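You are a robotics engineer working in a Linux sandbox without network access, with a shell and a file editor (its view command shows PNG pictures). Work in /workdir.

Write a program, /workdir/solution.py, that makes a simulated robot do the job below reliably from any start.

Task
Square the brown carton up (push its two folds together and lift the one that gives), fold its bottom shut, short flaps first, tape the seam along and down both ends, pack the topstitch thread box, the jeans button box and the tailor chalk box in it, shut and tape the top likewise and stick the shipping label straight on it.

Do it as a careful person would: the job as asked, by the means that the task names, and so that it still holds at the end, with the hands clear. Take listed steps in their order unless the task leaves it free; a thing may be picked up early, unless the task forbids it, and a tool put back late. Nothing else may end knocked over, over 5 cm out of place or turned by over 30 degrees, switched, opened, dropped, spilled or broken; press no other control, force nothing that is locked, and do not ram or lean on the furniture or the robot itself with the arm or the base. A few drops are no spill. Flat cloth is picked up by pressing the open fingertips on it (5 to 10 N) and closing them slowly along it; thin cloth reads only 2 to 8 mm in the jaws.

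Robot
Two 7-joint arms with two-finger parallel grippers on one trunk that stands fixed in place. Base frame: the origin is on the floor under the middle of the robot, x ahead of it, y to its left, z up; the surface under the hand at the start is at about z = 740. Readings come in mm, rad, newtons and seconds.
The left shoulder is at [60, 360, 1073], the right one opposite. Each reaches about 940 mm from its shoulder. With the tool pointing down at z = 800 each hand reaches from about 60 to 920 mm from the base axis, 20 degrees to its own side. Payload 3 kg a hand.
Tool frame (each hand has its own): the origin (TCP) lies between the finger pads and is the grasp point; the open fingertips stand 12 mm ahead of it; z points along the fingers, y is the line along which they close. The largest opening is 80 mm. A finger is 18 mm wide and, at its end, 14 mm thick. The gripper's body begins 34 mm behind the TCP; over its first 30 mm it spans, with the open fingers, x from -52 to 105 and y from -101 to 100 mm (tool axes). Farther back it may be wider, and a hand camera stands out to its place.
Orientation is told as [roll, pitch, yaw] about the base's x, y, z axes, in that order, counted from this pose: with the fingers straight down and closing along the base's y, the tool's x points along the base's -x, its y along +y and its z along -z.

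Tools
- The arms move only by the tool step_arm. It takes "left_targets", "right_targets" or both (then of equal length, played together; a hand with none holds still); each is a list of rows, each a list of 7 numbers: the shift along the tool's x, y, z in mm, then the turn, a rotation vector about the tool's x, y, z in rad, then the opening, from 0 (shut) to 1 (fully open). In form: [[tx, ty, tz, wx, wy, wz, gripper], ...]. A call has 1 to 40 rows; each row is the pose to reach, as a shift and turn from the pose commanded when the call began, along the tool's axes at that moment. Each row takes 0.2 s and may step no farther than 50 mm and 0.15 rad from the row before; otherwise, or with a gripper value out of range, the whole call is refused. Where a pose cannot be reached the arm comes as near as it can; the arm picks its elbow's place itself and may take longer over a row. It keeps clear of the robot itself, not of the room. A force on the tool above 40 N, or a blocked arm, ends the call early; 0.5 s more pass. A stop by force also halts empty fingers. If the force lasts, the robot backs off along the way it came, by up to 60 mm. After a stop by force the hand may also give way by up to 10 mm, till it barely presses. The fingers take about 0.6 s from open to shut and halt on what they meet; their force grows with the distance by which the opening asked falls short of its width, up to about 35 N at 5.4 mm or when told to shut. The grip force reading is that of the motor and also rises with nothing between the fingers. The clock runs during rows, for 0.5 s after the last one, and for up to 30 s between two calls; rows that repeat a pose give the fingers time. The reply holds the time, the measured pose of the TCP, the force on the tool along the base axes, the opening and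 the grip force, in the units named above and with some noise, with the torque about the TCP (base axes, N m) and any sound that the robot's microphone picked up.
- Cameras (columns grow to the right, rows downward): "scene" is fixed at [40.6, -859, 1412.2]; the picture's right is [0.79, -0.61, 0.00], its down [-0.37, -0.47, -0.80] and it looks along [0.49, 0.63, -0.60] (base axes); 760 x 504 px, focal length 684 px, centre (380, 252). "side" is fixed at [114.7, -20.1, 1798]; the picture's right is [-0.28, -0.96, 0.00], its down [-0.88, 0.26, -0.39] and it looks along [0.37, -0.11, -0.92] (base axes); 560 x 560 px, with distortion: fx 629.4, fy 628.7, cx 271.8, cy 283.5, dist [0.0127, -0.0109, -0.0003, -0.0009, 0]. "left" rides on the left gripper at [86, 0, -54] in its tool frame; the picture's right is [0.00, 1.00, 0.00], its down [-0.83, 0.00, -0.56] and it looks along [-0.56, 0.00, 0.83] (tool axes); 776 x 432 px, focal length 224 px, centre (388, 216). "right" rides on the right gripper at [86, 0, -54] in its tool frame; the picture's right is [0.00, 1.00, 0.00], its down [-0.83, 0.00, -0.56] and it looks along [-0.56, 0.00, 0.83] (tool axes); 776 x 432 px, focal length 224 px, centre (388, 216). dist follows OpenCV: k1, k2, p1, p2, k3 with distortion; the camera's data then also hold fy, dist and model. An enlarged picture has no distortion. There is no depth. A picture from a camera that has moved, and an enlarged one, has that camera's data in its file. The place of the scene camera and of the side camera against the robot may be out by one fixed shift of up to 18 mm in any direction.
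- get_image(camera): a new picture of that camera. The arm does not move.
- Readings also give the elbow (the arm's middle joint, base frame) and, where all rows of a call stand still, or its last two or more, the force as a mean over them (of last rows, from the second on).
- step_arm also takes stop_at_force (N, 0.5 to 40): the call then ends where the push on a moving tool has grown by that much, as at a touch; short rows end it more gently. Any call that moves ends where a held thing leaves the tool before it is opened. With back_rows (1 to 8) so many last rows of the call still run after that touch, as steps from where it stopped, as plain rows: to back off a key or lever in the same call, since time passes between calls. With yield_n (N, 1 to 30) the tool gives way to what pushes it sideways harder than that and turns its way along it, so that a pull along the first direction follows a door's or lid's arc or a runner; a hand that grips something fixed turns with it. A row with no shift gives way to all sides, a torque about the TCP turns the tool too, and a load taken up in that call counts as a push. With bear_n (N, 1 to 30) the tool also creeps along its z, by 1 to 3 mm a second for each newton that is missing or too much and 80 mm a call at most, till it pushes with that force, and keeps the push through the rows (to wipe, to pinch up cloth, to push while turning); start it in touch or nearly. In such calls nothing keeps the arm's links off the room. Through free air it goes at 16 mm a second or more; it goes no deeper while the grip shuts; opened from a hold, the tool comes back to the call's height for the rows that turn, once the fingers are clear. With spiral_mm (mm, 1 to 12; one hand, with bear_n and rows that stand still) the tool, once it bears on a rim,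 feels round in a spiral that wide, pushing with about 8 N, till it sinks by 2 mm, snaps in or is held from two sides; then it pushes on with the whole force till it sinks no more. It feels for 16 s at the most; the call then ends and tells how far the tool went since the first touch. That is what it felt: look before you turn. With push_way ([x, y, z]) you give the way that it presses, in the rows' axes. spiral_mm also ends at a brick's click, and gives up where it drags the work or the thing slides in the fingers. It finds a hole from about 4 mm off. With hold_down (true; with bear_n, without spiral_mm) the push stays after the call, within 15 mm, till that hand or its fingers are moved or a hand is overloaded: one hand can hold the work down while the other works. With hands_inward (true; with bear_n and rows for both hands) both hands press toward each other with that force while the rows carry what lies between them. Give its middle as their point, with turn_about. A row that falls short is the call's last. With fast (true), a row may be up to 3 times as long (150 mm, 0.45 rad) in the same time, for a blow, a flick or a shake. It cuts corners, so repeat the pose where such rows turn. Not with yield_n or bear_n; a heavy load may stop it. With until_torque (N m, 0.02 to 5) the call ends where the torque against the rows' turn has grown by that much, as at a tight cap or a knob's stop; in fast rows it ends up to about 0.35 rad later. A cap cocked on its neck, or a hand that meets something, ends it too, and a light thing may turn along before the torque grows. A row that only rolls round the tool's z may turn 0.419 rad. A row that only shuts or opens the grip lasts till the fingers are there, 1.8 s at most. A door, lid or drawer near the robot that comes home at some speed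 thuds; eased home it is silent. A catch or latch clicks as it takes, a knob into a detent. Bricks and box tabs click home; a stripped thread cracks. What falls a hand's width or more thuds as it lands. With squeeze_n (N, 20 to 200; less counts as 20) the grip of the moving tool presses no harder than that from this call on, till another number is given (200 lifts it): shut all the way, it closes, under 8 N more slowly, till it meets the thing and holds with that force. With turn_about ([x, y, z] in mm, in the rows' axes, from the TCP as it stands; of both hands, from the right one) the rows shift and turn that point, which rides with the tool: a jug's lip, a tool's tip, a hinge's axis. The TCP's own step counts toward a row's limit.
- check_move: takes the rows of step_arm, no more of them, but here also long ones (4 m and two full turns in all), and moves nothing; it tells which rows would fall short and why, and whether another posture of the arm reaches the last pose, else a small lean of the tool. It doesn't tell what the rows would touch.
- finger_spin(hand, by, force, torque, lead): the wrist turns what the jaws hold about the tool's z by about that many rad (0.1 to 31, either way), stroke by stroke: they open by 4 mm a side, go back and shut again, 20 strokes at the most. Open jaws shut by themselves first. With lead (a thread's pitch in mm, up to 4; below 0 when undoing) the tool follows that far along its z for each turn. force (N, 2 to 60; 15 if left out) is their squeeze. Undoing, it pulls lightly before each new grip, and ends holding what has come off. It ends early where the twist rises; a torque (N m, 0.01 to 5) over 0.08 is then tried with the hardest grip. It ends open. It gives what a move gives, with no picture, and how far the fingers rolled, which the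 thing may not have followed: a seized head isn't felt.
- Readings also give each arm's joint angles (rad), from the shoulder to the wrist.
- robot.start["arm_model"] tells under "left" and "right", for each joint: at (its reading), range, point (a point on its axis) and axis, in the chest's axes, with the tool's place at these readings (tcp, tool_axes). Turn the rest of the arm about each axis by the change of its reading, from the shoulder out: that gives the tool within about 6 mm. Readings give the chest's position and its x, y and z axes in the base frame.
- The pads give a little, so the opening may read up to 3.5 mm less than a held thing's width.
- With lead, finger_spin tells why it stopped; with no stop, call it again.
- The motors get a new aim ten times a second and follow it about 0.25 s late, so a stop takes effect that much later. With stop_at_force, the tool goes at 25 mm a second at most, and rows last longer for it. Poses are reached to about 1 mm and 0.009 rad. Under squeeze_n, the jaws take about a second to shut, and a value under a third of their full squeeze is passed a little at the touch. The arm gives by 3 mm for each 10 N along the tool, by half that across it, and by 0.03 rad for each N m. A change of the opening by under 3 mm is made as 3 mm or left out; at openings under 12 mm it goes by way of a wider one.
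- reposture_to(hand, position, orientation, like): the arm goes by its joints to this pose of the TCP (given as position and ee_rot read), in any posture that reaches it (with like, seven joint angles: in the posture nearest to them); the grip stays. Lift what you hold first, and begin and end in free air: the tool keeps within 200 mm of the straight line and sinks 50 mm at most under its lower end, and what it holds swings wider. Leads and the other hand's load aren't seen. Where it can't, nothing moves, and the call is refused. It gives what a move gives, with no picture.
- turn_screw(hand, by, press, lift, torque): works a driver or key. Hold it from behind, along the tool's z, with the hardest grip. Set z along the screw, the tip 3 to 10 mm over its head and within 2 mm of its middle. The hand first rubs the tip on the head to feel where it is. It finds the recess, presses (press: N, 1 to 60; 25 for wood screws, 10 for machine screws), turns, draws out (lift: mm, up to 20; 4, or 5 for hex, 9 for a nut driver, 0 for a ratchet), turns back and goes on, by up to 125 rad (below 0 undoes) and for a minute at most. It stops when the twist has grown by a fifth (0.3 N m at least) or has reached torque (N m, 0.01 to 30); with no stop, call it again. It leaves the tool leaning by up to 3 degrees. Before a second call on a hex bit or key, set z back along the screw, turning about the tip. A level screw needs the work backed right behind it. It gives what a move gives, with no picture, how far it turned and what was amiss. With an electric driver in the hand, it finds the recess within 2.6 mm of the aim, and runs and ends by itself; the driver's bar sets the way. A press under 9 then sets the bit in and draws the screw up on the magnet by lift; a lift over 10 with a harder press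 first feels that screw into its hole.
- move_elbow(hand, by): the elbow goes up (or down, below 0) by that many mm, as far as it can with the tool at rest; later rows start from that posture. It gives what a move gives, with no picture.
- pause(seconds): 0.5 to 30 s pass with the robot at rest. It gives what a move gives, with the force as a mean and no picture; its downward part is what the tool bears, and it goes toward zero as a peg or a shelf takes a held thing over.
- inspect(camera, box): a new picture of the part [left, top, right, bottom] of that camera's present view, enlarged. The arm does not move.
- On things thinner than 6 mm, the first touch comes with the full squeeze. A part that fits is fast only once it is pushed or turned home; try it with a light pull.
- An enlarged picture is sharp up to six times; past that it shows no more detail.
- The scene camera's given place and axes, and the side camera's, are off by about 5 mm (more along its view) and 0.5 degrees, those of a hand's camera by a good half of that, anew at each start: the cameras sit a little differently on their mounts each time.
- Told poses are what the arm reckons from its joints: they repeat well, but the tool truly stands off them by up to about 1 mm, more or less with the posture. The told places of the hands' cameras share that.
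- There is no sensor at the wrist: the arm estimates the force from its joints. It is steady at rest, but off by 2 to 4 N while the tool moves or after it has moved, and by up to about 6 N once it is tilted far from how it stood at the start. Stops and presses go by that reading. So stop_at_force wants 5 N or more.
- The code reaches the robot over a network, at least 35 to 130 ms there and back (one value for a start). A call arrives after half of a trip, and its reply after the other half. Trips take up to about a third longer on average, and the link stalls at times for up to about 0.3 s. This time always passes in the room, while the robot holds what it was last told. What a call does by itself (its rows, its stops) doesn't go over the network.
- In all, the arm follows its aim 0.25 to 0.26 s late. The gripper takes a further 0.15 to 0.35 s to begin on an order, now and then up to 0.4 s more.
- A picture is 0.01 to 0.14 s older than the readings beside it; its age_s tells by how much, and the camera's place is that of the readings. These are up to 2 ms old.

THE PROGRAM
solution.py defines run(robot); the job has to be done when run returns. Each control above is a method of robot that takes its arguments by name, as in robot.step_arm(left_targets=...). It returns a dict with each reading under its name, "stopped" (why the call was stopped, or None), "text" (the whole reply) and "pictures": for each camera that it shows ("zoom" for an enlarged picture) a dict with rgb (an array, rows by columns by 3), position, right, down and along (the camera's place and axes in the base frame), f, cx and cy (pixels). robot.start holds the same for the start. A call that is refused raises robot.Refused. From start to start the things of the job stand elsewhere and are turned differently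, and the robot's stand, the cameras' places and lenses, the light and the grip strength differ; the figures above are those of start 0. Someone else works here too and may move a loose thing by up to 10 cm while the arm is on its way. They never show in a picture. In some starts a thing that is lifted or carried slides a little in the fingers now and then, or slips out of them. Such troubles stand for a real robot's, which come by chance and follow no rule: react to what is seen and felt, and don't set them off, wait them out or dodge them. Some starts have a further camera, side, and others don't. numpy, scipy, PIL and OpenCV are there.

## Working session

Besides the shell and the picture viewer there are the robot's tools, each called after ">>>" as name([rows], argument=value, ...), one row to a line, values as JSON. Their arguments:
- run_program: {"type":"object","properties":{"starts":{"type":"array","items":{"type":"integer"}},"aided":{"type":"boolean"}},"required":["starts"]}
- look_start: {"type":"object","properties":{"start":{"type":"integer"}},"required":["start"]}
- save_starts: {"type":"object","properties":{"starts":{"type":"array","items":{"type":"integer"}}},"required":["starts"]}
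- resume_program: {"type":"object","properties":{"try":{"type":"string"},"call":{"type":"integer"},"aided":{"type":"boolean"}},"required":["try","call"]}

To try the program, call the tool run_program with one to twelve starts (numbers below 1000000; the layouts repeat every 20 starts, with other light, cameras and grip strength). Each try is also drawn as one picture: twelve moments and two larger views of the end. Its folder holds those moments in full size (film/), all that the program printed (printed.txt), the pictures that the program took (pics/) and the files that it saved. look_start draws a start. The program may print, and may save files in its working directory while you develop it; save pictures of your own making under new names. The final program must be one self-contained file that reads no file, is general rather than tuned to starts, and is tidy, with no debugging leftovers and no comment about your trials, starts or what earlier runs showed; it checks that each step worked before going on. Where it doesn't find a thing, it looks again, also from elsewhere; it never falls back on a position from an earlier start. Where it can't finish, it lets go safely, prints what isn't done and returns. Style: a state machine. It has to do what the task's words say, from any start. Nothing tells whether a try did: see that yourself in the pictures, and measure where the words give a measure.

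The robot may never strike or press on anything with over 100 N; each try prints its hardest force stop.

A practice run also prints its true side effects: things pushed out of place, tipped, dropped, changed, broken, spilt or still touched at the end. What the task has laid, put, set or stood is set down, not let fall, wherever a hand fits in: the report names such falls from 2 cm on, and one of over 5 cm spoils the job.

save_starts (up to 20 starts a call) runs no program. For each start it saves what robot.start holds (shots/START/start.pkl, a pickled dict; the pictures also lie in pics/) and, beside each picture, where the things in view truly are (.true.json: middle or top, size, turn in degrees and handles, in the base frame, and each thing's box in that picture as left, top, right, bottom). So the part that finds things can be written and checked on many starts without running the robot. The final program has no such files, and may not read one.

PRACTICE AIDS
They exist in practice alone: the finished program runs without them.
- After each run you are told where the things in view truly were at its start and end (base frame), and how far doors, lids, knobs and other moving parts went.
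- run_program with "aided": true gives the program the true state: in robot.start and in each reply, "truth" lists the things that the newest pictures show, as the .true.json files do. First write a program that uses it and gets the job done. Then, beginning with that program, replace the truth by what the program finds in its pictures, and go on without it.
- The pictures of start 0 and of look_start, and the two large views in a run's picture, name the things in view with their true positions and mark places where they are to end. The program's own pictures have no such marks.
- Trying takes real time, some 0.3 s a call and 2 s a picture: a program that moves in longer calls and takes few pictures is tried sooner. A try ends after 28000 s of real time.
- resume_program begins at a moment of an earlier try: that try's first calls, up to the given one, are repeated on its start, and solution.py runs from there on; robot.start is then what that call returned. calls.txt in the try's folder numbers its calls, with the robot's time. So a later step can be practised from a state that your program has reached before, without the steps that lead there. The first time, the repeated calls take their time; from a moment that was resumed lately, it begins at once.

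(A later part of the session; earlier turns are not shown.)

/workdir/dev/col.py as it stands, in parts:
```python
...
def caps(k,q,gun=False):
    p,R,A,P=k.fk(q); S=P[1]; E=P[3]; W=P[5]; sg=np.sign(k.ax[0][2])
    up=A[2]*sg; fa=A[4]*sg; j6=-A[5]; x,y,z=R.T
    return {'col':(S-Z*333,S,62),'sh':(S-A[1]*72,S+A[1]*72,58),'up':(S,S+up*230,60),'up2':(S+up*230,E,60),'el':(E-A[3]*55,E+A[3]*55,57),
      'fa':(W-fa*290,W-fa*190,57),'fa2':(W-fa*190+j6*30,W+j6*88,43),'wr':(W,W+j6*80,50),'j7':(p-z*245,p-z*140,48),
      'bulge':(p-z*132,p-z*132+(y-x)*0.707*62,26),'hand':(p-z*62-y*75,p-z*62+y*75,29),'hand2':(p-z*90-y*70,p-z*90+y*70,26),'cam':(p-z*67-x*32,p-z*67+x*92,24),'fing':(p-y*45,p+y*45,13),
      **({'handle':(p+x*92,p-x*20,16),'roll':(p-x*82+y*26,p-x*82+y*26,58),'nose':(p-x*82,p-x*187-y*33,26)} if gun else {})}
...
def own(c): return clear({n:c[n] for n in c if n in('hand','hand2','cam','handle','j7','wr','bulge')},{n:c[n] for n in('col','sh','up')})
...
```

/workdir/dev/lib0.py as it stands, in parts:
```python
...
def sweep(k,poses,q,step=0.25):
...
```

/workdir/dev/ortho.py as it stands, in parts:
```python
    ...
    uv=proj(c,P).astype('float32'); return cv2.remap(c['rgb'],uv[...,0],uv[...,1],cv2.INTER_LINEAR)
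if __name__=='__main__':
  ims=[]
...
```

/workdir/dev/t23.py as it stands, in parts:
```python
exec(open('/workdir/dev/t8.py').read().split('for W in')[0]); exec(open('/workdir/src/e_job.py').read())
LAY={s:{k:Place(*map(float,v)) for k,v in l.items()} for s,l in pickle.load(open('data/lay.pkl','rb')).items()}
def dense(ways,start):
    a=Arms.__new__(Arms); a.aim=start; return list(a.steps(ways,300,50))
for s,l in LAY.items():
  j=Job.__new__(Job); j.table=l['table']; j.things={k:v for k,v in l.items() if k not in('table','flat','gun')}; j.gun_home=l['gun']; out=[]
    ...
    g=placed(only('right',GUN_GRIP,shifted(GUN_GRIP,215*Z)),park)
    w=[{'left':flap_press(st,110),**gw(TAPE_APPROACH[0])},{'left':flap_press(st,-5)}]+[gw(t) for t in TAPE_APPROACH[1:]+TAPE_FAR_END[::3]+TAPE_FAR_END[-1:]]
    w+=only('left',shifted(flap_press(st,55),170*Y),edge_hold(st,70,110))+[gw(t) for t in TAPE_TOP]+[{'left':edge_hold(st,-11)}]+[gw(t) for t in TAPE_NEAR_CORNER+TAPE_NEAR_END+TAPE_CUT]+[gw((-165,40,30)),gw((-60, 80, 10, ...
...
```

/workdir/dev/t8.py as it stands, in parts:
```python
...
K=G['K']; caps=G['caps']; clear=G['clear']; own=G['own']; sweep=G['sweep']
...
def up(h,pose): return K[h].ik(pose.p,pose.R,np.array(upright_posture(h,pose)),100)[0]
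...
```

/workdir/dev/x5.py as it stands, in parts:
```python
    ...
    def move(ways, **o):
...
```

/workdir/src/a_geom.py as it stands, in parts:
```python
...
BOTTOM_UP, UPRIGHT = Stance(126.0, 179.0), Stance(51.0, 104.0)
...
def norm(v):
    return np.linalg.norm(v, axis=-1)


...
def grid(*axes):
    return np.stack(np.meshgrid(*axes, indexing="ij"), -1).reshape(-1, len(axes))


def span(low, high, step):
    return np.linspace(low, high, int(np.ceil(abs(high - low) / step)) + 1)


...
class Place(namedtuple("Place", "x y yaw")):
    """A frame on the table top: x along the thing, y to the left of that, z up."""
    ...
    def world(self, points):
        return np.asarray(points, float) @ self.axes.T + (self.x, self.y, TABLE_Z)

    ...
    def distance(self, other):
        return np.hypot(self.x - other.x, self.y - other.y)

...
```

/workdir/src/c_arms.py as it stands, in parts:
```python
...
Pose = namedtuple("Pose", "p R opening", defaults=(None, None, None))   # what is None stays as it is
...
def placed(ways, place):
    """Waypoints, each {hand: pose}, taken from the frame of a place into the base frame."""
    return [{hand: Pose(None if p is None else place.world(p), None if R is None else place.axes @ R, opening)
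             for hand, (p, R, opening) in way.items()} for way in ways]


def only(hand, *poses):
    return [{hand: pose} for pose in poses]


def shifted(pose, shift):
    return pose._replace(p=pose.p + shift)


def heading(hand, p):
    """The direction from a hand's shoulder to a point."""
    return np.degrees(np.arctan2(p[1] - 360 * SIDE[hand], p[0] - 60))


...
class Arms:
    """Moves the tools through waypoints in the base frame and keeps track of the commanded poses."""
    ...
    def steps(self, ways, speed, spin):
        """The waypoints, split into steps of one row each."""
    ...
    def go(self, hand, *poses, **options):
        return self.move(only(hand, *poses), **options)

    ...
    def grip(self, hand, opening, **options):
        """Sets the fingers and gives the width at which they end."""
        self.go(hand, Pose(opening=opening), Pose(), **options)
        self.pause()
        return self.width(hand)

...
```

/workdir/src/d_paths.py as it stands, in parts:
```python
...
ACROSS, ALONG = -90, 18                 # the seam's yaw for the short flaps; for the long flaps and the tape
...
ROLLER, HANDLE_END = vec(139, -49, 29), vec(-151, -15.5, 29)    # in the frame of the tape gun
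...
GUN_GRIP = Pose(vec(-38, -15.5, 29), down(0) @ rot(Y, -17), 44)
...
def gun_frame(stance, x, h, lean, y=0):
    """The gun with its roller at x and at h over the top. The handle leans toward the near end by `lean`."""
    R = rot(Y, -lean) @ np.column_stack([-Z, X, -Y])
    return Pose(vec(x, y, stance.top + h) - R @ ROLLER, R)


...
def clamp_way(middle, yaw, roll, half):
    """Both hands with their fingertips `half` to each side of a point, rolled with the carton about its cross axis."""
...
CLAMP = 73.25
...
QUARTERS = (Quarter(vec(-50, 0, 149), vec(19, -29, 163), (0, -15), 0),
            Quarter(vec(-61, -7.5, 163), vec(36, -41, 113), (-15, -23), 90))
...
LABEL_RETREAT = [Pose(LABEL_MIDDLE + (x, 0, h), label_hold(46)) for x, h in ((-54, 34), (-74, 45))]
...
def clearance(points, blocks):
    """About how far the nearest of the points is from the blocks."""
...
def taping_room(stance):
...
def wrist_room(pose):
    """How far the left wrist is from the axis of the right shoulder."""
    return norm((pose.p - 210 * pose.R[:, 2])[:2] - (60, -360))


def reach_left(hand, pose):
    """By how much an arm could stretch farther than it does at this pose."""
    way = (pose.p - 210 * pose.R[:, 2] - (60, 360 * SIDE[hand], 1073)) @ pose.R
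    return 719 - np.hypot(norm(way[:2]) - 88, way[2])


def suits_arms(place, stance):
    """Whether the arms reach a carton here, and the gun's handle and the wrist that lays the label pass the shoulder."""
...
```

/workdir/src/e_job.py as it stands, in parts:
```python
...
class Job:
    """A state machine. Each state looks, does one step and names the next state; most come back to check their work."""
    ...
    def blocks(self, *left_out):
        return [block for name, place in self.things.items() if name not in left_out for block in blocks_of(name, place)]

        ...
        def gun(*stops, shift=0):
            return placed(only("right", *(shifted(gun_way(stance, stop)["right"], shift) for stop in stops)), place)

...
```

```bash
cd /workdir; cat runs/067_start0/printed.txt; cat runs/067_start2/printed.txt; cat dev/t8.py | head -60
```

```text
[0] survey   table [246.0, -883.0, 0.0] leaflet [754.0, -377.0, 4.0] mounts [[-0.3, 3.1, -0.2, 0.5, -0.6, -0.0], [-0.4, -3.7, 0.5, -0.4, -0.2, 0.1]]
   err [[-0.9, -0.9, 0.2], [0.8, 1.1, -0.4], [0.2, -0.6, -0.2], [2.3, 0.8, -0.1], [0.2, 1.8, -0.2], [0.6, -0.5, -0.2]]
[16] park_gun[28] place_flat   lying [402.4, -168.1, -87.4] 2.0 s0.72 err [0.4, -0.1, -0.4] 0.0
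   [37] ['stopped in row 3 (left hand): the force on the tool passed its limit at 40 N (the readings are from after the ']
       ([445.2, 4.8, 776.5], [0.7, -0.2, 1.0], [0.9, 0.5, -0.14, 2.28, 0.18, 0.37, 0.46]) ([319.0, -366.7, 1157.8], [-0.1, 0.7, -0.9], [-0.22, -1.07, 0.01, 2.71, 0.26, 1.43, -1.3])
place_flat: the arm was stopped
[43]   lying [403.1, -164.4, -87.3] 2.0 s0.57 err [1.1, 3.6, -0.3] 0.0
   [53] MOVED tailor chalk box [446.0, 3.0, 752.0] [447.0, 42.0, 752.0] 171.0 0
   drag to [450.0, -280.0, -90.0]
[58]   lying [445.4, -278.2, -90.7] 2.0 s0.74 err [0.4, -0.2, 0.3] 0.0
[66] square_up[79]   lying [444.9, -289.0, -91.2] 90.7 s0.67 err [0.9, 1.0, -1.2] 0.3
[87] stand_up   work place [450.0, -310.0, 18.0]
[96] short_flaps[106][112] long_flaps[124][134][140] tape <r> <srr> <rrrrrrr> <r> <rr> <s>[177]   tape 100 100 0
 <r> <rrr> <rrrrrr> <r> <rr> <s>[222]   tape 100 100 100
[232] turn_over   [241] ['left hand out of reach, approached as far as the arm can: row 1 (row 1: joint 5 at its end (1 is at the should']
       ([373.9, -239.5, 891.4], [-6.6, 13.1, -1.7], [0.32, 0.69, 0.74, 2.06, 2.86, 0.72, -3.43]) ([433.2, -413.6, 906.5], [3.8, -8.7, -4.2], [-0.55, 0.44, 0.01, 2.19, 0.71, 1.75, -2.81])
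turn_over: a pose was out of reach
[250]   carton [446.6, -304.8, 18.4] [3, 90, 90, 90, 90] s0.60 err [-1.4, -0.3, -0.1, 0.5]
   work place [490.0, -270.0, 18.0]
[265] flare[276][282] pack[293]   close topstitch thread box [356.2, 172.9, 100.0] err [1.2, 2.9, -0.0]
   packed topstitch thread box [0,-7,0] 90
[316]   packed tailor chalk box [-4,6,0] 89
[338]   packed jeans button box [5,1,0] -90
[360][360] short_flaps[369][375] long_flaps[385][395][401] tape <r> <rrr> <rrrrrrr> <r> <rr> <s>[438]   tape 100 100 100
[448] label   close label [585.0, -11.3, -2.2] err [3.0, 2.7, -0.2]
   [462] MOVED shipping label [582.0, -14.0, 815.0] [587.0, -14.0, 828.0] -92.0 0
   [465] MOVED shipping label [587.0, -14.0, 828.0] [590.0, -14.0, 848.0] -92.0 36
   [466] MOVED shipping label [590.0, -14.0, 848.0] [581.0, -14.0, 947.0] -92.0 52
   [467] MOVED shipping label [581.0, -14.0, 947.0] [535.0, -225.0, 935.0] -72.0 57
   [468] MOVED shipping label [535.0, -225.0, 935.0] [518.0, -231.0, 864.0] -72.0 8
   [469] MOVED shipping label [518.0, -231.0, 864.0] [512.0, -233.0, 862.0] -72.0 18
   [471] MOVED shipping label [512.0, -233.0, 862.0] [490.0, -238.0, 846.0] -71.0 1
[472] press_label   label [34,35,0] 0 100
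   label [32,34,0] 0 100
[495] return_gunEND t=1114 calls=503 fails=['place_flat', 'turn_over']
[0] survey   table [297.0, -886.0, 0.0] leaflet [773.0, -292.0, 0.0] mounts [[-0.4, 1.3, 2.3, 0.1, -0.1, -0.1], [0.6, -3.0, 0.3, 0.1, 0.3, 0.0]]
   err [[1.0, 0.8, 0.3], [-0.2, 0.8, -0.1], [-0.8, -0.5, -0.4], [-1.2, 1.1, 0.1], [-1.5, 0.7, 0.3], [-1.2, 1.0, 0.0]]
[18] park_gun[30] place_flat   lying [459.4, -180.8, -90.5] 2.0 s0.89 err [-0.6, 0.2, -0.5] 0.0
   [39] ['stopped in row 2 (left hand): the force on the tool passed its limit at 40 N (the readings are from after the ']
       ([517.8, -16.2, 786.3], [-1.2, 0.7, 0.8], [0.73, 0.6, -0.04, 2.04, 0.05, 0.51, 0.44]) ([373.2, -379.8, 1158.0], [0.6, 0.7, -1.4], [-0.15, -0.86, -0.04, 2.62, 0.22, 1.31, -1.28])
place_flat: the arm was stopped
[45]   lying [459.6, -180.8, -90.5] 2.0 s0.91 err [-0.4, 0.2, -0.5] 0.0
   [55] MOVED topstitch thread box [519.0, -17.0, 757.0] [520.0, 23.0, 757.0] 168.0 0
   [59] MOVED jeans button box [390.0, -15.0, 755.0] [391.0, 43.0, 755.0] -1.0 0
   [61] MOVED jeans button box [391.0, 49.0, 755.0] [391.0, 64.0, 755.0] -6.0 0
   drag to [450.0, -190.0, -85.0]
[66]   lying [449.5, -190.1, -84.5] 2.0 s0.92 err [-0.5, -0.1, -0.5] 0.0
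   drag to [480.0, -290.0, -90.0]
[78]   lying [480.6, -289.3, -90.0] 2.0 s0.87 err [-0.4, 0.7, 0.0] 0.0
[86] square_up[99]   lying [482.6, -292.2, -89.9] 90.6 s0.75 err [-0.4, 1.8, 0.1] 0.3
[107] stand_up   work place [490.0, -270.0, 18.0]
[116] short_flaps[126][132] long_flaps[144][154][160] tape <r> <srr> <rr> <rrrrrrr> <r> <rr> <s>[195]   tape 100 100 0
 <r> <rrrr> <r> <rrrrrr> <r> <rr> <s>[240]   tape 100 100 100
[250] turn_over   work place [490.0, -270.0, 18.0]
[265] flare[276][282] pack[293]   packed topstitch thread box [0,-2,0] 90
[316]   packed tailor chalk box [3,2,0] -90
[338]   packed jeans button box [5,2,0] -88
[363][363] short_flaps[372][378] long_flaps[389][399][405] tape <r> <rrrr> <r> <rrrrrrr> <r> <rr> <s>[440]   tape 100 100 100
[450] label   [464] MOVED shipping label [645.0, 30.0, 815.0] [651.0, 29.0, 827.0] -89.0 0
   [467] MOVED shipping label [651.0, 29.0, 827.0] [654.0, 31.0, 847.0] -89.0 35
   [468] MOVED shipping label [654.0, 31.0, 847.0] [643.0, 32.0, 945.0] -89.0 53
   [469] MOVED shipping label [643.0, 32.0, 945.0] [533.0, -213.0, 934.0] -71.0 58
   [470] MOVED shipping label [533.0, -213.0, 934.0] [517.0, -221.0, 864.0] -71.0 4
   [471] MOVED shipping label [517.0, -221.0, 864.0] [513.0, -222.0, 859.0] -71.0 3
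   [473] MOVED shipping label [513.0, -222.0, 859.0] [490.0, -228.0, 845.0] -70.0 0
[474] press_label   label [38,37,0] 0 100
   label [39,37,0] 0 100
[497] return_gunEND t=1076 calls=505 fails=['place_flat']
import pickle,sys
G={}; exec(open('/workdir/dev/col.py').read(),G)
for f in ('a_geom','b_vision','c_arms','d_paths'): exec(open(f'/workdir/src/{f}.py').read())
K=G['K']; caps=G['caps']; clear=G['clear']; own=G['own']; sweep=G['sweep']
def follow(ways,q0,gun=False):
    q=dict(q0); res=dict(ok=True,m=(9,0),arm=(999,),own=(999,))
    for i,w in enumerate(ways):
        for h,p in w.items():
            ok,m,Q=sweep(K[h],[(p.p,p.R)],q[h]); q[h]=Q[-1]; res['ok']&=ok
            if i: res['m']=min(res['m'],(float(m[0]),h[0]+str(m[1])))
        c={h:caps(K[h],q[h],gun and h=='right') for h in q}
        if i and len(c)==2: res['arm']=min(res['arm'],clear(c['left'],c['right']))
        for h in c: res['own']=min(res['own'],own(c[h]))
    return '%s m%s arm%s own%s'%('ok' if res['ok'] else 'NO',res['m'],res['arm'],res['own'][:2])
def up(h,pose): return K[h].ik(pose.p,pose.R,np.array(upright_posture(h,pose)),100)[0]
for W in [Place(490,-272,18),Place(460,-272,18),Place(570,-270,18),Place(490,-330,18),Place(490,-220,18),Place(490,-272,30),Place(450,-272,30),Place(450,-300,40),Place(430,-300,40),Place(430,-250,40),Place(490,-272,40)]:
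    print(tuple(W))
    for st in (BOTTOM_UP,UPRIGHT):
        g=placed([{'right':Pose(vec(30,-330,230),down(-10))}],W)[0]['right']
        w=[{'left':flap_press(st,-4),**gun_way(st,140,60,-10,-150)},gun_way(st,*TAPE_START)]+[gun_way(st,*t) for t in TAPE_FAR_END[::3]+TAPE_FAR_END[-1:]]
        w+=[{'left':edge_hold(st,80,140)}]+[gun_way(st,*t) for t in TAPE_TOP]+[{'left':edge_hold(st,-11)}]+[gun_way(st,*t) for t in TAPE_NEAR_END+TAPE_CUT]+[gun_way(st,-165,40,30)]
        w=placed(w,W); print('  tape',follow(w,{'left':up('left',w[0]['left']),'right':up('right',g)},True))
    w=placed([long_flap_way(UPRIGHT,-42,120,40),long_flap_way(UPRIGHT,-42,0,30),long_flap_way(UPRIGHT,97),long_flap_way(BOTTOM_UP,0,80,40),long_flap_way(BOTTOM_UP,97)],W); print('  long',follow(w,{h:up(h,w[0][h]) for h in HANDS}))
    w=placed([clamp_way(QUARTERS[0].start+Z*90,0,0,130)]+quarter_turn(QUARTERS[0])+quarter_turn(QUARTERS[1]),W); print('  turn',follow(w,{h:np.array(CLAMP_POSTURES[h]) for h in HANDS}))
```

```bash
cd /workdir; cat dev/x7.py; cat runs/069_start18/printed.txt; cat dev/col.py | head -70
```

```text
def experiment(job):
    a = job.arms; job.state = "tape"; st = job.stance
    place = job.see_carton().place
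    gun = lambda *s: placed([gun_way(st, t) for t in s], place)
    left = lambda *p: placed(only("left", *p), place)
    def show(tag):
        a.pause(); t = a.truth.get("red tape gun"); p, R, _ = a.pose("right"); G = R @ GUN_GRIP.R.T
        rol = place.local(p + G @ (ROLLER - GUN_GRIP.p)) - st.top * Z
        print("\n", tag, r1(rol), "w", r1(a.width("right")), "F", r1((a.force("right") - W) @ place.axes), "T", np.round((a.reply["right_ft_torque"] - TQ) @ place.axes, 2)[1], "L", r1(a.force("left") @ place.axes),
               end="")
    W = np.zeros(3); TQ = np.zeros(3)
    job.take_gun()
    a.by("right", 170 * Z, speed=125)
    a.move(gun(TAPE_APPROACH[0]), speed=125, spin=23)
    c = place.world(gun_frame(st, *TAPE_APPROACH[0]).p + vec(0, 0, -30))
    for i, (az, el, d) in enumerate(((-45, 35, 420), (-70, 30, 420))):
        a.travel("left", look_pose(c, az, el, d)); v = job.cameras.view("left", c + grid(*[(-130, 130)] * 3)); Image.fromarray(v.picture["rgb"]).save("g%d.png" % i)
        pickle.dump((v.picture, job.cameras.mounts["left"], a.pose("right")[:2], a.truth.get("red tape gun")), open("g%d.pkl" % i, "wb"))
    a.travel("left", left(flap_press(st, 150))[0]["left"])
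    a.move(left(flap_press(st, 110), flap_press(st, 50))); a.move(left(flap_press(st, 6)), speed=30); a.move(left(flap_press(st, -5)), speed=15)
    a.move(gun(*TAPE_APPROACH[1:]), speed=100); a.move(gun((128, -46, 0)), speed=20); a.pause(); W = a.force("right"); TQ = np.array(a.reply["right_ft_torque"])
    for L in (5, 10, 14, 18, 22):
        a.move(gun((127.5, -46, L)), speed=10, spin=10); show(L)
        if abs(((a.reply["right_ft_torque"] - TQ) @ place.axes)[1]) > 0.3: break
    L = min(L - 7, 14)
    a.move(gun((127.5, -46, L)), speed=10, spin=10)
    a.move(gun((121, -46, L)), speed=10); show(121)
    a.move(gun((118, -6, L)), speed=20); show(118)
    a.move(gun((123, 6, L), (123, 17, L), (116, 19, L - 2), (107, 17, L - 4), (104, 11.5, L - 5), (60, 11.5, -10)), speed=20); show("top")
    a.by("left", 40 * Z, speed=50); a.move(left(shifted(flap_press(st, 55), 170 * Y), edge_hold(st, 70, 110)))
    a.move(gun(*TAPE_TOP[:-1]), speed=30, spin=11); show("near")
    a.move(left(edge_hold(st, 60, 30), edge_hold(st, 8)), speed=80); a.move(left(edge_hold(st, -11)), speed=15)
    a.move(gun(TAPE_TOP[-1], *TAPE_NEAR_CORNER), speed=20, spin=14); show("corner")
    a.move(gun((-123, -12, 48), (-122, -44, 48)), speed=20); show("down")
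    a.move(gun(*TAPE_CUT), speed=20, spin=9); show("cut")
    a.move([{**left(edge_hold(st, 30))[0], **gun((-165, 40, 30))[0]}], speed=75)
    a.move([{**left(edge_hold(st, 110, 120))[0], **gun((-60, 80, 10, -150))[0]}], speed=150)
    job.put_gun(job.gun_park); job.tape_laid = True
    print(job.tape_is_whole(job.see_carton().place))
grip 22.7

 lift [52.0, -404.3, -103.2] w 22.0 F [-0.7, 0.2, -4.3] T 0.2 L [0.3, -0.5, -0.4] [-0.3, 2.0, 28.1] [-94.3, -15.9, 28.8]
 up [51.6, -404.1, 66.8] w 22.0 F [-1.1, -0.8, -4.9] T 0.1 L [-0.3, -0.2, 1.4] [-0.9, 1.9, 27.1] [-93.8, -15.0, 29.8]
 start [133.2, -1.0, -41.0] w 22.0 F [-2.7, 1.3, -4.8] T 0.03 L [0.7, 0.2, 9.2] [-0.9, 2.3, 26.2] [-94.2, -15.8, 29.4]
 127 [127.0, -0.7, -41.2] w 22.0 F [-0.5, 0.3, 1.1] T -0.01 L [0.7, 0.1, 9.1] [-1.0, 1.3, 26.1] [-94.4, -15.9, 29.6]
 125 [126.7, -0.4, -41.9] w 22.0 F [2.6, -0.8, 0.7] T -0.51 L [0.6, 0.1, 9.2] [-0.9, 1.7, 26.8] [-94.4, -15.1, 28.9]
 124 [126.5, -0.6, -41.7] w 22.0 F [2.6, -0.7, 0.4] T -0.57 L [0.5, 0.2, 9.2] [-0.7, 2.2, 26.8] [-94.0, -15.8, 29.7]
 123 [126.2, -0.4, -42.5] w 22.0 F [4.0, -0.3, 0.4] T -0.68 L [0.4, 0.4, 9.2] [-1.1, 2.1, 26.5] [-94.5, -15.5, 29.3] <r>
 122 [125.1, -0.1, -42.2] w 22.0 F [3.9, -0.4, 0.4] T -0.73 L [0.2, 0.6, 9.3] [-0.7, 2.5, 26.3] [-94.0, -16.1, 29.7] <r>
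 (121, -34) [124.3, -0.2, -34.7] w 22.0 F [3.2, -0.3, -1.5] T -0.73 L [-0.1, 0.9, 9.4] [-1.1, 2.1, 27.0] [-94.4, -16.0, 29.4]
 (121, -26) [124.0, -0.2, -27.2] w 22.0 F [2.2, -0.3, -0.7] T -0.63 L [-0.2, 0.9, 9.4] [-0.7, 2.8, 26.1] [-93.8, -16.7, 29.4]
 (121, -18) [124.0, -0.7, -18.9] w 22.0 F [2.7, 0.1, -1.4] T -0.6 L [-0.6, 0.2, 9.2] [-0.5, 2.1, 26.8] [-93.7, -16.3, 29.5]
 (121, -10) [124.0, 0.0, -11.1] w 22.3 F [2.5, -0.2, -1.8] T -0.66 L [-0.9, 0.3, 9.2] [-0.7, 2.6, 26.5] [-93.8, -16.7, 28.8]
 (121, -4) [123.9, -0.2, -4.3] w 22.3 F [2.5, -1.3, -1.2] T -0.66 L [-0.7, 0.2, 9.1] [-1.1, 2.4, 26.4] [-94.3, -16.1, 29.1] <rr>
 top [58.2, -0.3, 13.7] w 22.0 F [0.4, -0.0, 4.4] T 0.22 L [0.3, -0.1, 8.7] [-0.7, 1.5, 26.4] [-94.0, -16.2, 28.8] <rrrrrr>
 near [-88.8, -1.1, 13.1] w 22.0 F [0.7, -0.4, 10.7] T -0.24 L [-0.7, 1.9, 0.6] [-1.2, 1.4, 26.7] [-94.3, -15.8, 28.6] <r>
 corner [-134.7, 0.7, -15.7] w 22.0 F [-1.0, -0.6, -0.2] T 0.18 L [-0.8, 2.5, 19.2] [-0.0, 2.0, 26.7] [-93.7, -14.8, 28.5]
 -128 [-129.3, 0.7, -15.8] w 22.0 F [-1.7, -0.7, 0.9] T 0.42 L [-0.9, 2.2, 19.1] [-0.7, 1.7, 26.2] [-94.0, -15.8, 29.2] <r>
 -126 [-128.4, 0.8, -16.1] w 22.0 F [-3.8, 0.8, 0.8] T 0.58 L [-0.6, 2.2, 19.0] [-0.5, 1.6, 26.5] [-93.4, -15.1, 28.6] <r>
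 -124 [-126.4, 1.1, -16.3] w 22.3 F [-2.9, -0.1, -0.4] T 0.56 L [-0.7, 2.2, 19.1] [-0.0, 0.8, 27.3] [-94.0, -14.2, 28.4]
 (-124, -28) [-126.1, 0.8, -29.3] w 22.3 F [-2.6, 0.1, 0.5] T 0.57 L [-0.6, 2.2, 19.2] [-0.0, 1.0, 26.5] [-94.3, -14.1, 28.7] <r>
 (-124, -42) [-126.2, 0.9, -43.8] w 22.3 F [-3.5, -0.4, 1.7] T 0.55 L [-0.7, 2.3, 19.1] [0.4, 0.7, 26.5] [-93.9, -14.4, 28.7] <s>
 cut [-165.2, 0.5, -45.7] w 22.3 F [-0.5, 0.2, -0.4] T 0.09 L [-0.8, 2.4, 19.1] [0.6, 1.0, 27.4] [-93.9, -14.0, 28.7]   tape 100 100 25
False
END t=391 calls=204 fails=[]
exec(open('/workdir/dev/lib0.py').read())
st=pickle.load(open('/workdir/shots/7/start.pkl','rb')); K={h:Kin(st,h) for h in ('left','right')}
def caps(k,q,gun=False):
    p,R,A,P=k.fk(q); S=P[1]; E=P[3]; W=P[5]; sg=np.sign(k.ax[0][2])
    up=A[2]*sg; fa=A[4]*sg; j6=-A[5]; x,y,z=R.T
    return {'col':(S-Z*333,S,62),'sh':(S-A[1]*72,S+A[1]*72,58),'up':(S,S+up*230,60),'up2':(S+up*230,E,60),'el':(E-A[3]*55,E+A[3]*55,57),
      'fa':(W-fa*290,W-fa*190,57),'fa2':(W-fa*190+j6*30,W+j6*88,43),'wr':(W,W+j6*80,50),'j7':(p-z*245,p-z*140,48),
      'bulge':(p-z*132,p-z*132+(y-x)*0.707*62,26),'hand':(p-z*62-y*75,p-z*62+y*75,29),'hand2':(p-z*90-y*70,p-z*90+y*70,26),'cam':(p-z*67-x*32,p-z*67+x*92,24),'fing':(p-y*45,p+y*45,13),
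      **({'handle':(p+x*92,p-x*20,16),'roll':(p-x*82+y*26,p-x*82+y*26,58),'nose':(p-x*82,p-x*187-y*33,26)} if gun else {})}
def sd(a,b):
    t=np.linspace(0,1,9)[:,None]; A=a[0]+t*(a[1]-a[0]); d=b[1]-b[0]; u=np.clip((A-b[0])@d/(d@d+1e-9),0,1)[:,None]
    return np.linalg.norm(A-b[0]-u*d,axis=1).min()-a[2]-b[2]
def clear(c1,c2): return min((round(sd(a,b)),n,m) for n,a in c1.items() for m,b in c2.items())
def own(c): return clear({n:c[n] for n in c if n in('hand','hand2','cam','handle','j7','wr','bulge')},{n:c[n] for n in('col','sh','up')})
def low(c): return min((round(min(a[0][2],a[1][2])-a[2]),n) for n,a in c.items() if n not in('col','fing'))
def r1(q): return np.round(q,2).tolist()
```

View /workdir/start0/pics/000_scene.png

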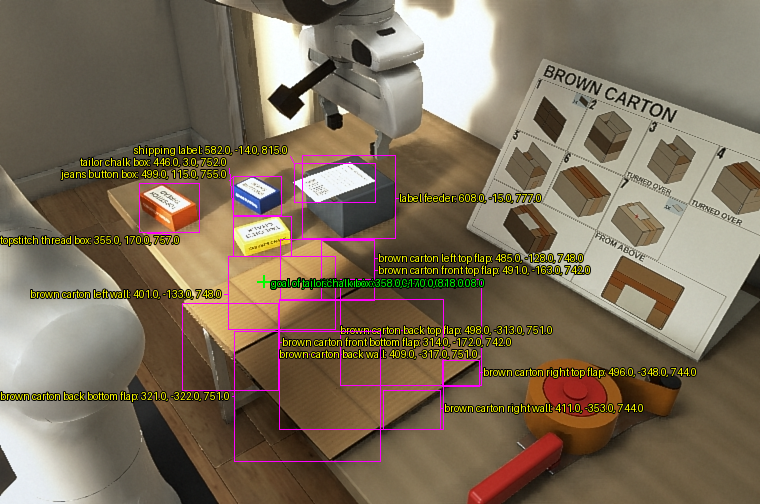

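```bash
cd /workdir; python3 -c "
import cv2
im=cv2.imread('shots/7/pics/'+sorted(__import__('os').listdir('shots/7/pics'))[0]) if 0 else cv2.imread('start0/pics/000_scene.png')
c=im[190:350,560:740]; cv2.imwrite('v/a.png',cv2.resize(c,None,fx=4,fy=4,interpolation=cv2.INTER_CUBIC))"; ls pics v | head -40; python3 - <<'E'
import json
t=json.load(open('/workdir/shots/7/pics/'+[f for f in sorted(__import__('os').listdir('/workdir/shots/7/pics')) if 'scene' in f and 'true' in f][0]))
for e in (t if isinstance(t,list) else t.get('things',t)):
    if 'label' in str(e): print(e)
E
```

```text
pics:

v:
a.png
scene0.png
scene1.png
side0.png
side1.png
{'name': 'shipping label', 'centre': [595.0, 80.0, 815.0], 'size': [76.0, 114.0, 0.0], 'yaw': -90.0, 'tilt': 0, 'foot_top_z': [814.0, 816.0], 'box': [288, 153, 366, 196]}
{'name': 'label feeder', 'centre': [621.0, 80.0, 777.0], 'size': [120.0, 118.0, 75.0], 'yaw': -90.0, 'tilt': 0, 'foot_top_z': [740.0, 815.0], 'box': [295, 144, 386, 228]}
```

View /workdir/v/a.png

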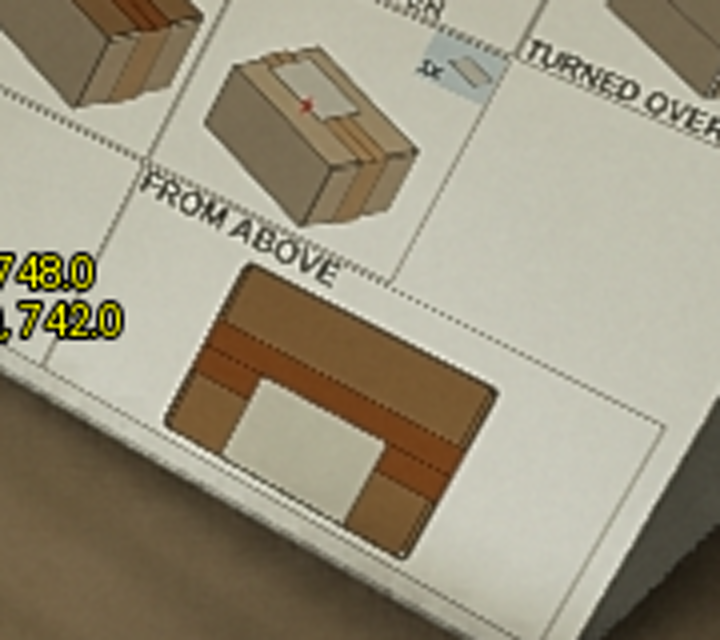

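```bash
cd /workdir; grep -l -i goal shots/*/pics/*.true.json | head -3; python3 - <<'E'
import json,glob
for f in glob.glob('/workdir/shots/7/pics/*true.json'):
    t=json.load(open(f))
    print(f,[e['name'] for e in t])
E
ls runs/067_start0; ls runs/067_start0/film | head -20
```

```text
calls.txt
fail1.png
fail2.png
film
film.png
notes.txt
pics
printed.txt
snap.pkl
solution.py
views.pkl
00_0s.png
01_42s.png
02_75s.png
03_135s.png
04_203s.png
05_280s.png
06_358s.png
07_499s.png
08_660s.png
09_818s.png
10_960s.png
11_1114s.pngTraceback (most recent call last):
  File "<stdin>", line 4, in <module>
TypeError: string indices must be integers, not 'str'
```

```bash
cd /workdir; dev/sub <<'E'
@@ d_paths
<<<<
TAPE_APPROACH = ((-30, 50, 0, -190), (110, 50, -10, -60), (134, 25, -10), (134, -42, -10))
....
TAPE_CUT = ((-124, -42, 36), (-165, -45, 30))
====
TAPE_APPROACH = ((-30, 50, 0, -190), (115, 50, 10, -60), (134, 25, 10), (134, -46, 10))
TAPE_FAR_END = ((120, -46, 10), (116, -6, 10))
TAPE_FAR_CORNER = ((123, 6, 10), (123, 17, 10), (116, 19, 8), (107, 17, 5), (104, 11.5, 3), (60, 11.5, -10))
TAPE_TOP = ((0, 11.5, 0), (-40, 11.5, 10), (-90, 11.5, 20), (-110, 10.5, 20))
TAPE_NEAR_CORNER = ((-125, 12, 35), (-134, 6, 48), (-134, -12, 48))
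TAPE_NEAR_END = ((-123, -12, 48), (-122, -44, 48))
TAPE_CUT = ((-124, -42, 36), (-165, -45, 30))
>>>>
<<<<
def gun_way(stance, stop, grip=GUN_GRIP):
    p, R, _ = gun_frame(stance, *stop)
    return {"right": Pose(p + R @ grip.p, R @ grip.R)}
====
def gun_way(stance, stop):
    p, R, _ = gun_frame(stance, *stop)
    return {"right": Pose(p + R @ GUN_GRIP.p, R @ GUN_GRIP.R)}
>>>>
<<<<
    label = placed(only("left", LABEL_RETREAT[-1]), place)[0]["left"]
    return (min(reach_left(hand, pose) for way in ways for hand, pose in way.items()) > 18
            and norm(place.world(gun.p + gun.R @ HANDLE_END)[:2] - (90, -325)) > 98
            and (stance == BOTTOM_UP or wrist_room(label) > 212))
====
    if stance == BOTTOM_UP:
        clamp = placed([clamp_way(QUARTERS[0].start, 0, 0, CLAMP)], place)[0]["left"]
        wrist_is_free = heading("left", clamp.p - 210 * clamp.R[:, 2]) > place.yaw - 72
    else:
        wrist_is_free = wrist_room(placed(only("left", LABEL_RETREAT[-1]), place)[0]["left"]) > 212
    return (min(reach_left(hand, pose) for way in ways for hand, pose in way.items()) > 18 and wrist_is_free
            and norm(place.world(gun.p + gun.R @ HANDLE_END)[:2] - (90, -325)) > 98)
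>>>>
<<<<
    """Whether the arms reach a carton here, and the gun's handle and the wrist that lays the label pass the shoulder."""
====
    """Whether the arms reach a carton here, the left wrist can turn it over or label it, and the gun passes the shoulder."""
>>>>
@@ e_job
<<<<
        yaws = [ALONG] if self.stance == BOTTOM_UP else span(ALONG, 45, 4.5)
====
        yaws = span(ALONG, 6, 4) if self.stance == BOTTOM_UP else span(ALONG, 45, 4.5)
>>>>
<<<<
                                      lambda place: 0.08 * place.distance(Place(490, -272, 0)) + 0.3 * (place.yaw - ALONG))
====
                                      lambda place: 0.08 * place.distance(Place(490, -272, 0)) + 0.3 * abs(place.yaw - ALONG))
>>>>
<<<<
        self.arms.move(placed(only("left", shifted(press, 5 * Z)), place))
        self.arms.move(placed(only("left", press), place) * 6, speed=25, bear_n=7)
====
        self.arms.move(placed(only("left", shifted(press, 30 * Z)), place))
        self.arms.move(placed(only("left", shifted(press, 6 * Z)), place), speed=60)
        self.arms.go("left", *[Pose()] * 9, bear_n=7)
>>>>
E
sed -i 's/TAPE_APPROACH\[1:\]+TAPE_FAR_END\[::3\]+TAPE_FAR_END\[-1:\]/TAPE_APPROACH[1:]+TAPE_FAR_END+TAPE_FAR_CORNER[1::2]/' dev/t23.py; time python3 dev/t23.py
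```

```text
0 [480, -290, 18] 11 25 (0.19, 'r', np.int64(4), 59) 49 51 [] | [490, -270, 18] 59 53 (0.14, 'r', np.int64(4), 58) 49 50 [] |
1 [490, -270, 18] 29 37 (0.16, 'r', np.int64(4), 59) 49 43 [] | [490, -270, 18] 78 53 (0.14, 'r', np.int64(4), 58) 49 50 [] |
2 [490, -270, 18] 28 37 (0.16, 'r', np.int64(4), 59) 49 42 [] | [490, -270, 18] 100 53 (0.14, 'r', np.int64(4), 58) 49 50 [] |
3 [490, -270, 18] 56 37 (0.16, 'r', np.int64(4), 59) 49 49 [] | [490, -270, 18] 100 53 (0.13, 'r', np.int64(4), 58) 49 56 [] |
4 [490, -270, 18] 32 37 (0.17, 'r', np.int64(4), 59) 49 37 [] | [490, -270, 18] 65 53 (0.14, 'r', np.int64(4), 58) 49 44 [] |
5 [490, -270, 18] 36 37 (0.16, 'r', np.int64(4), 59) 49 45 [] | [490, -270, 18] 70 53 (0.13, 'r', np.int64(4), 58) 49 53 [] |
6 [490, -270, 18] 41 37 (0.16, 'r', np.int64(4), 59) 49 48 [] | [490, -270, 18] 85 53 (0.13, 'r', np.int64(4), 58) 49 55 [] |
7 [490, -270, 18] 29 37 (0.16, 'r', np.int64(4), 59) 49 43 [] | [490, -270, 18] 85 53 (0.14, 'r', np.int64(4), 58) 49 50 [] |
8 [490, -270, 18] 32 37 (0.16, 'r', np.int64(4), 59) 49 42 [] | [490, -270, 18] 100 53 (0.14, 'r', np.int64(4), 58) 49 50 [] |
9 [490, -270, 18] 26 37 (0.17, 'r', np.int64(4), 59) 49 37 [] | [490, -270, 18] 100 53 (0.14, 'r', np.int64(4), 58) 49 43 [] |
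10 [490, -270, 18] 71 37 (0.16, 'r', np.int64(4), 59) 49 48 [] | [490, -270, 18] 100 53 (0.13, 'r', np.int64(4), 58) 49 55 [] |
11 [490, -270, 18] 57 37 (0.16, 'r', np.int64(4), 59) 49 49 [] | [490, -270, 18] 86 53 (0.13, 'r', np.int64(4), 58) 49 56 [] |
12 [490, -270, 18] 32 37 (0.16, 'r', np.int64(4), 59) 49 48 [] | [490, -270, 18] 100 53 (0.13, 'r', np.int64(4), 58) 49 55 [] |
13 [490, -270, 18] 29 37 (0.16, 'r', np.int64(4), 59) 49 45 [] | [490, -270, 18] 100 53 (0.13, 'r', np.int64(4), 58) 49 53 [] |
14 [540, -260, 18] 32 21 (0.24, 'r', np.int64(4), 59) 49 98 [] | [540, -270, 18] 100 28 (0.25, 'r', np.int64(4), 58) 49 96 [] |
15 [490, -270, 18] 24 37 (0.16, 'r', np.int64(4), 59) 49 43 [] | [490, -270, 18] 78 53 (0.14, 'r', np.int64(4), 58) 49 50 [] |
16 [490, -270, 18] 55 37 (0.16, 'r', np.int64(4), 59) 49 49 [] | [490, -270, 18] 100 53 (0.13, 'r', np.int64(4), 58) 49 55 [] |
18 [460, -200, 6] 27 123 (0.0, 'r', np.int64(2), 58) 49 9 [(55, 'r', 554), (56, 'r', 588)] | [460, -270, 27] 22 56 (0.25, 'r', np.int64(4), 57) 49 71 [] |
19 [490, -270, 18] 32 37 (0.16, 'r', np.int64(4), 59) 49 42 [] | [490, -270, 18] 82 53 (0.14, 'r', np.int64(4), 58) 49 50 [] |
real	0m52.880s
user	0m52.335s
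sys	0m0.133s
```

```bash
cd /workdir; cat > dev/t24.py <<'E'
exec(open('/workdir/dev/t8.py').read().split('for W in')[0]); exec(open('/workdir/src/e_job.py').read())
LAY={s%20:{k:Place(*map(float,v)) for k,v in l.items()} for s,l in pickle.load(open('data/lay.pkl','rb')).items()}
def dense(ways,start):
    a=Arms.__new__(Arms); a.aim=start; return list(a.steps(ways,300,50))
def check(W,st):
    gw=lambda t:gun_way(st,t)
    w=placed([gw(t) for t in TAPE_FAR_CORNER[-1:]+TAPE_TOP+TAPE_NEAR_CORNER+TAPE_NEAR_END+TAPE_CUT]+[gw((-165,40,30)),gw((-60, 80, 10, -150))],W)
    w=dense(w[1:],{'right':w[0]['right']._replace(opening=0)}); q=up('right',w[0]['right']); mm=(9,); ow=(999,); okk=True
    for way in w:
        p=way['right']; ok,m,Q=sweep(K['right'],[(p.p,p.R)],q); q=Q[-1]; okk&=ok; mm=min(mm,(round(float(m[0]),2),int(m[1]))); ow=min(ow,own(caps(K['right'],q,False)))
    near=[placed([gw(t)],W)[0]['right'] for t in (TAPE_NEAR_CORNER[1],TAPE_CUT[-1])]
    return okk,mm,ow,[round(wrist_room(p)) for p in near]
if __name__=='__main__':
  l=LAY[18]; j=Job.__new__(Job); j.table=l['table']; j.things={k:v for k,v in l.items() if k not in('table','flat','gun')}; print(l)
  for yaw in (6,10,14,18,22,26):
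    P=[p for p in map(Place._make, grid(span(400, 610, 10), span(-340, -180, 10), [yaw])) if p.x>j.table.x+95 and suits_arms(p,BOTTOM_UP)]
    R=taping_room(BOTTOM_UP); c=sorted([(round(clearance(p.world(R),j.blocks())),tuple(map(int,p))) for p in P],reverse=True)[:3]
    for g,p in c: print(g,p,check(Place(*p),BOTTOM_UP))
  for W in [(490,-270,18),(480,-290,18),(460,-270,27),(490,-250,10)]: print(W,check(Place(*W),BOTTOM_UP),check(Place(*W),UPRIGHT))
E
python3 dev/t24.py
```

```text
{'table': Place(x=246.0, y=-725.0, yaw=0.0), 'leaflet': Place(x=632.0, y=-136.0, yaw=-4.0), 'gun': Place(x=514.0, y=-474.0, yaw=2.0), 'label': Place(x=596.0, y=195.0, yaw=11.0), 'flat': Place(x=346.0, y=-50.0, yaw=-87.0), 'topstitch thread box': Place(x=487.0, y=326.0, yaw=90.0), 'tailor chalk box': Place(x=394.0, y=134.0, yaw=82.0), 'jeans button box': Place(x=377.0, y=271.0, yaw=-122.0)}
41 (430, -190, 6) (np.False_, (0.0, 2), (-1, 'hand', 'sh'), [120, 148])
41 (420, -180, 6) (np.False_, (0.0, 2), (-2, 'hand', 'sh'), [106, 135])
41 (420, -190, 6) (np.False_, (0.0, 2), (-10, 'hand', 'sh'), [111, 139])
29 (460, -180, 10) (np.False_, (0.0, 2), (3, 'hand', 'sh'), [165, 194])
19 (470, -180, 10) (np.False_, (0.0, 2), (7, 'hand', 'sh'), [174, 203])
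9 (480, -180, 10) (np.False_, (0.0, 4), (11, 'hand', 'sh'), [184, 213])
9 (480, -180, 14) (np.False_, (0.0, 4), (-1, 'hand', 'sh'), [207, 234])
-1 (490, -180, 14) (np.False_, (0.0, 4), (9, 'hand', 'sh'), [216, 243])
-2 (490, -190, 14) (np.False_, (0.0, 4), (6, 'hand', 'sh'), [220, 247])
1 (480, -290, 18) (np.True_, (0.18, 4), (59, 'cam', 'sh'), [295, 312])
-2 (490, -180, 18) (np.False_, (0.0, 4), (5, 'cam', 'sh'), [239, 265])
-7 (490, -270, 18) (np.True_, (0.16, 4), (49, 'cam', 'sh'), [289, 307])
-7 (490, -180, 22) (np.True_, (0.07, 4), (23, 'cam', 'sh'), [264, 287])
-16 (500, -180, 22) (np.True_, (0.09, 4), (38, 'cam', 'sh'), [273, 297])
-16 (500, -190, 22) (np.True_, (0.1, 4), (41, 'cam', 'sh'), [277, 300])
-46 (530, -180, 26) (np.True_, (0.24, 4), (111, 'wr', 'sh'), [324, 347])
-54 (540, -180, 26) (np.True_, (0.26, 4), (117, 'wr', 'sh'), [334, 357])
-55 (540, -190, 26) (np.True_, (0.27, 4), (120, 'wr', 'sh'), [338, 360])
(490, -270, 18) (np.True_, (0.16, 4), (49, 'cam', 'sh'), [289, 307]) (np.True_, (0.13, 4), (56, 'cam', 'col'), [289, 307])
(480, -290, 18) (np.True_, (0.18, 4), (59, 'cam', 'sh'), [295, 312]) (np.True_, (0.16, 4), (54, 'cam', 'col'), [295, 312])
(460, -270, 27) (np.True_, (0.26, 4), (78, 'cam', 'col'), [321, 334]) (np.True_, (0.25, 4), (70, 'cam', 'sh'), [321, 334])
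(490, -250, 10) (np.False_, (0.0, 4), (-19, 'cam', 'sh'), [227, 251]) (np.False_, (0.0, 4), (-9, 'cam', 'sh'), [227, 251])
```

```bash
cd /workdir; dev/sub <<'E'
@@ e_job
<<<<
        yaws = span(ALONG, 6, 4) if self.stance == BOTTOM_UP else span(ALONG, 45, 4.5)
        places = [place for place in map(Place._make, grid(span(400, 610, 10), span(-340, -180, 10), yaws))
====
        places = [place for place in map(Place._make, grid(span(400, 610, 10), span(-340, -180, 10), span(ALONG, 45, 4.5)))
>>>>
<<<<
0.3 * abs(place.yaw - ALONG))
====
0.3 * (place.yaw - ALONG))
>>>>
@@ d_paths
<<<<
    """How far the left wrist is from the axis of the right shoulder."""
====
    """How far a wrist is from the axis of the right shoulder."""
>>>>
<<<<
            and norm(place.world(gun.p + gun.R @ HANDLE_END)[:2] - (90, -325)) > 98)
====
            and wrist_room(placed([gun_way(stance, TAPE_NEAR_CORNER[1])], place)[0]["right"]) > 275
            and norm(place.world(gun.p + gun.R @ HANDLE_END)[:2] - (90, -325)) > 98)
>>>>
E
sed -i 's/^for s,l in LAY.items():/for s,l in LAY.items():\n  if sys.argv[1:] and str(s%20) not in sys.argv[1:]: continue/' dev/t23.py; python3 dev/t23.py 0 14 18 7
```

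```text
0 [480, -290, 18] 11 25 (0.19, 'r', np.int64(4), 59) 49 51 [] | [490, -270, 18] 59 53 (0.14, 'r', np.int64(4), 58) 49 50 [] |
7 [490, -270, 18] 29 37 (0.16, 'r', np.int64(4), 59) 49 43 [] | [490, -270, 18] 85 53 (0.14, 'r', np.int64(4), 58) 49 50 [] |
14 [540, -260, 18] 32 21 (0.24, 'r', np.int64(4), 59) 49 98 [] | [540, -270, 18] 100 28 (0.25, 'r', np.int64(4), 58) 49 96 [] |
18 [480, -290, 18] 1 25 (0.18, 'r', np.int64(4), 59) 43 59 [] | [460, -270, 27] 22 56 (0.25, 'r', np.int64(4), 57) 49 71 [] |
```

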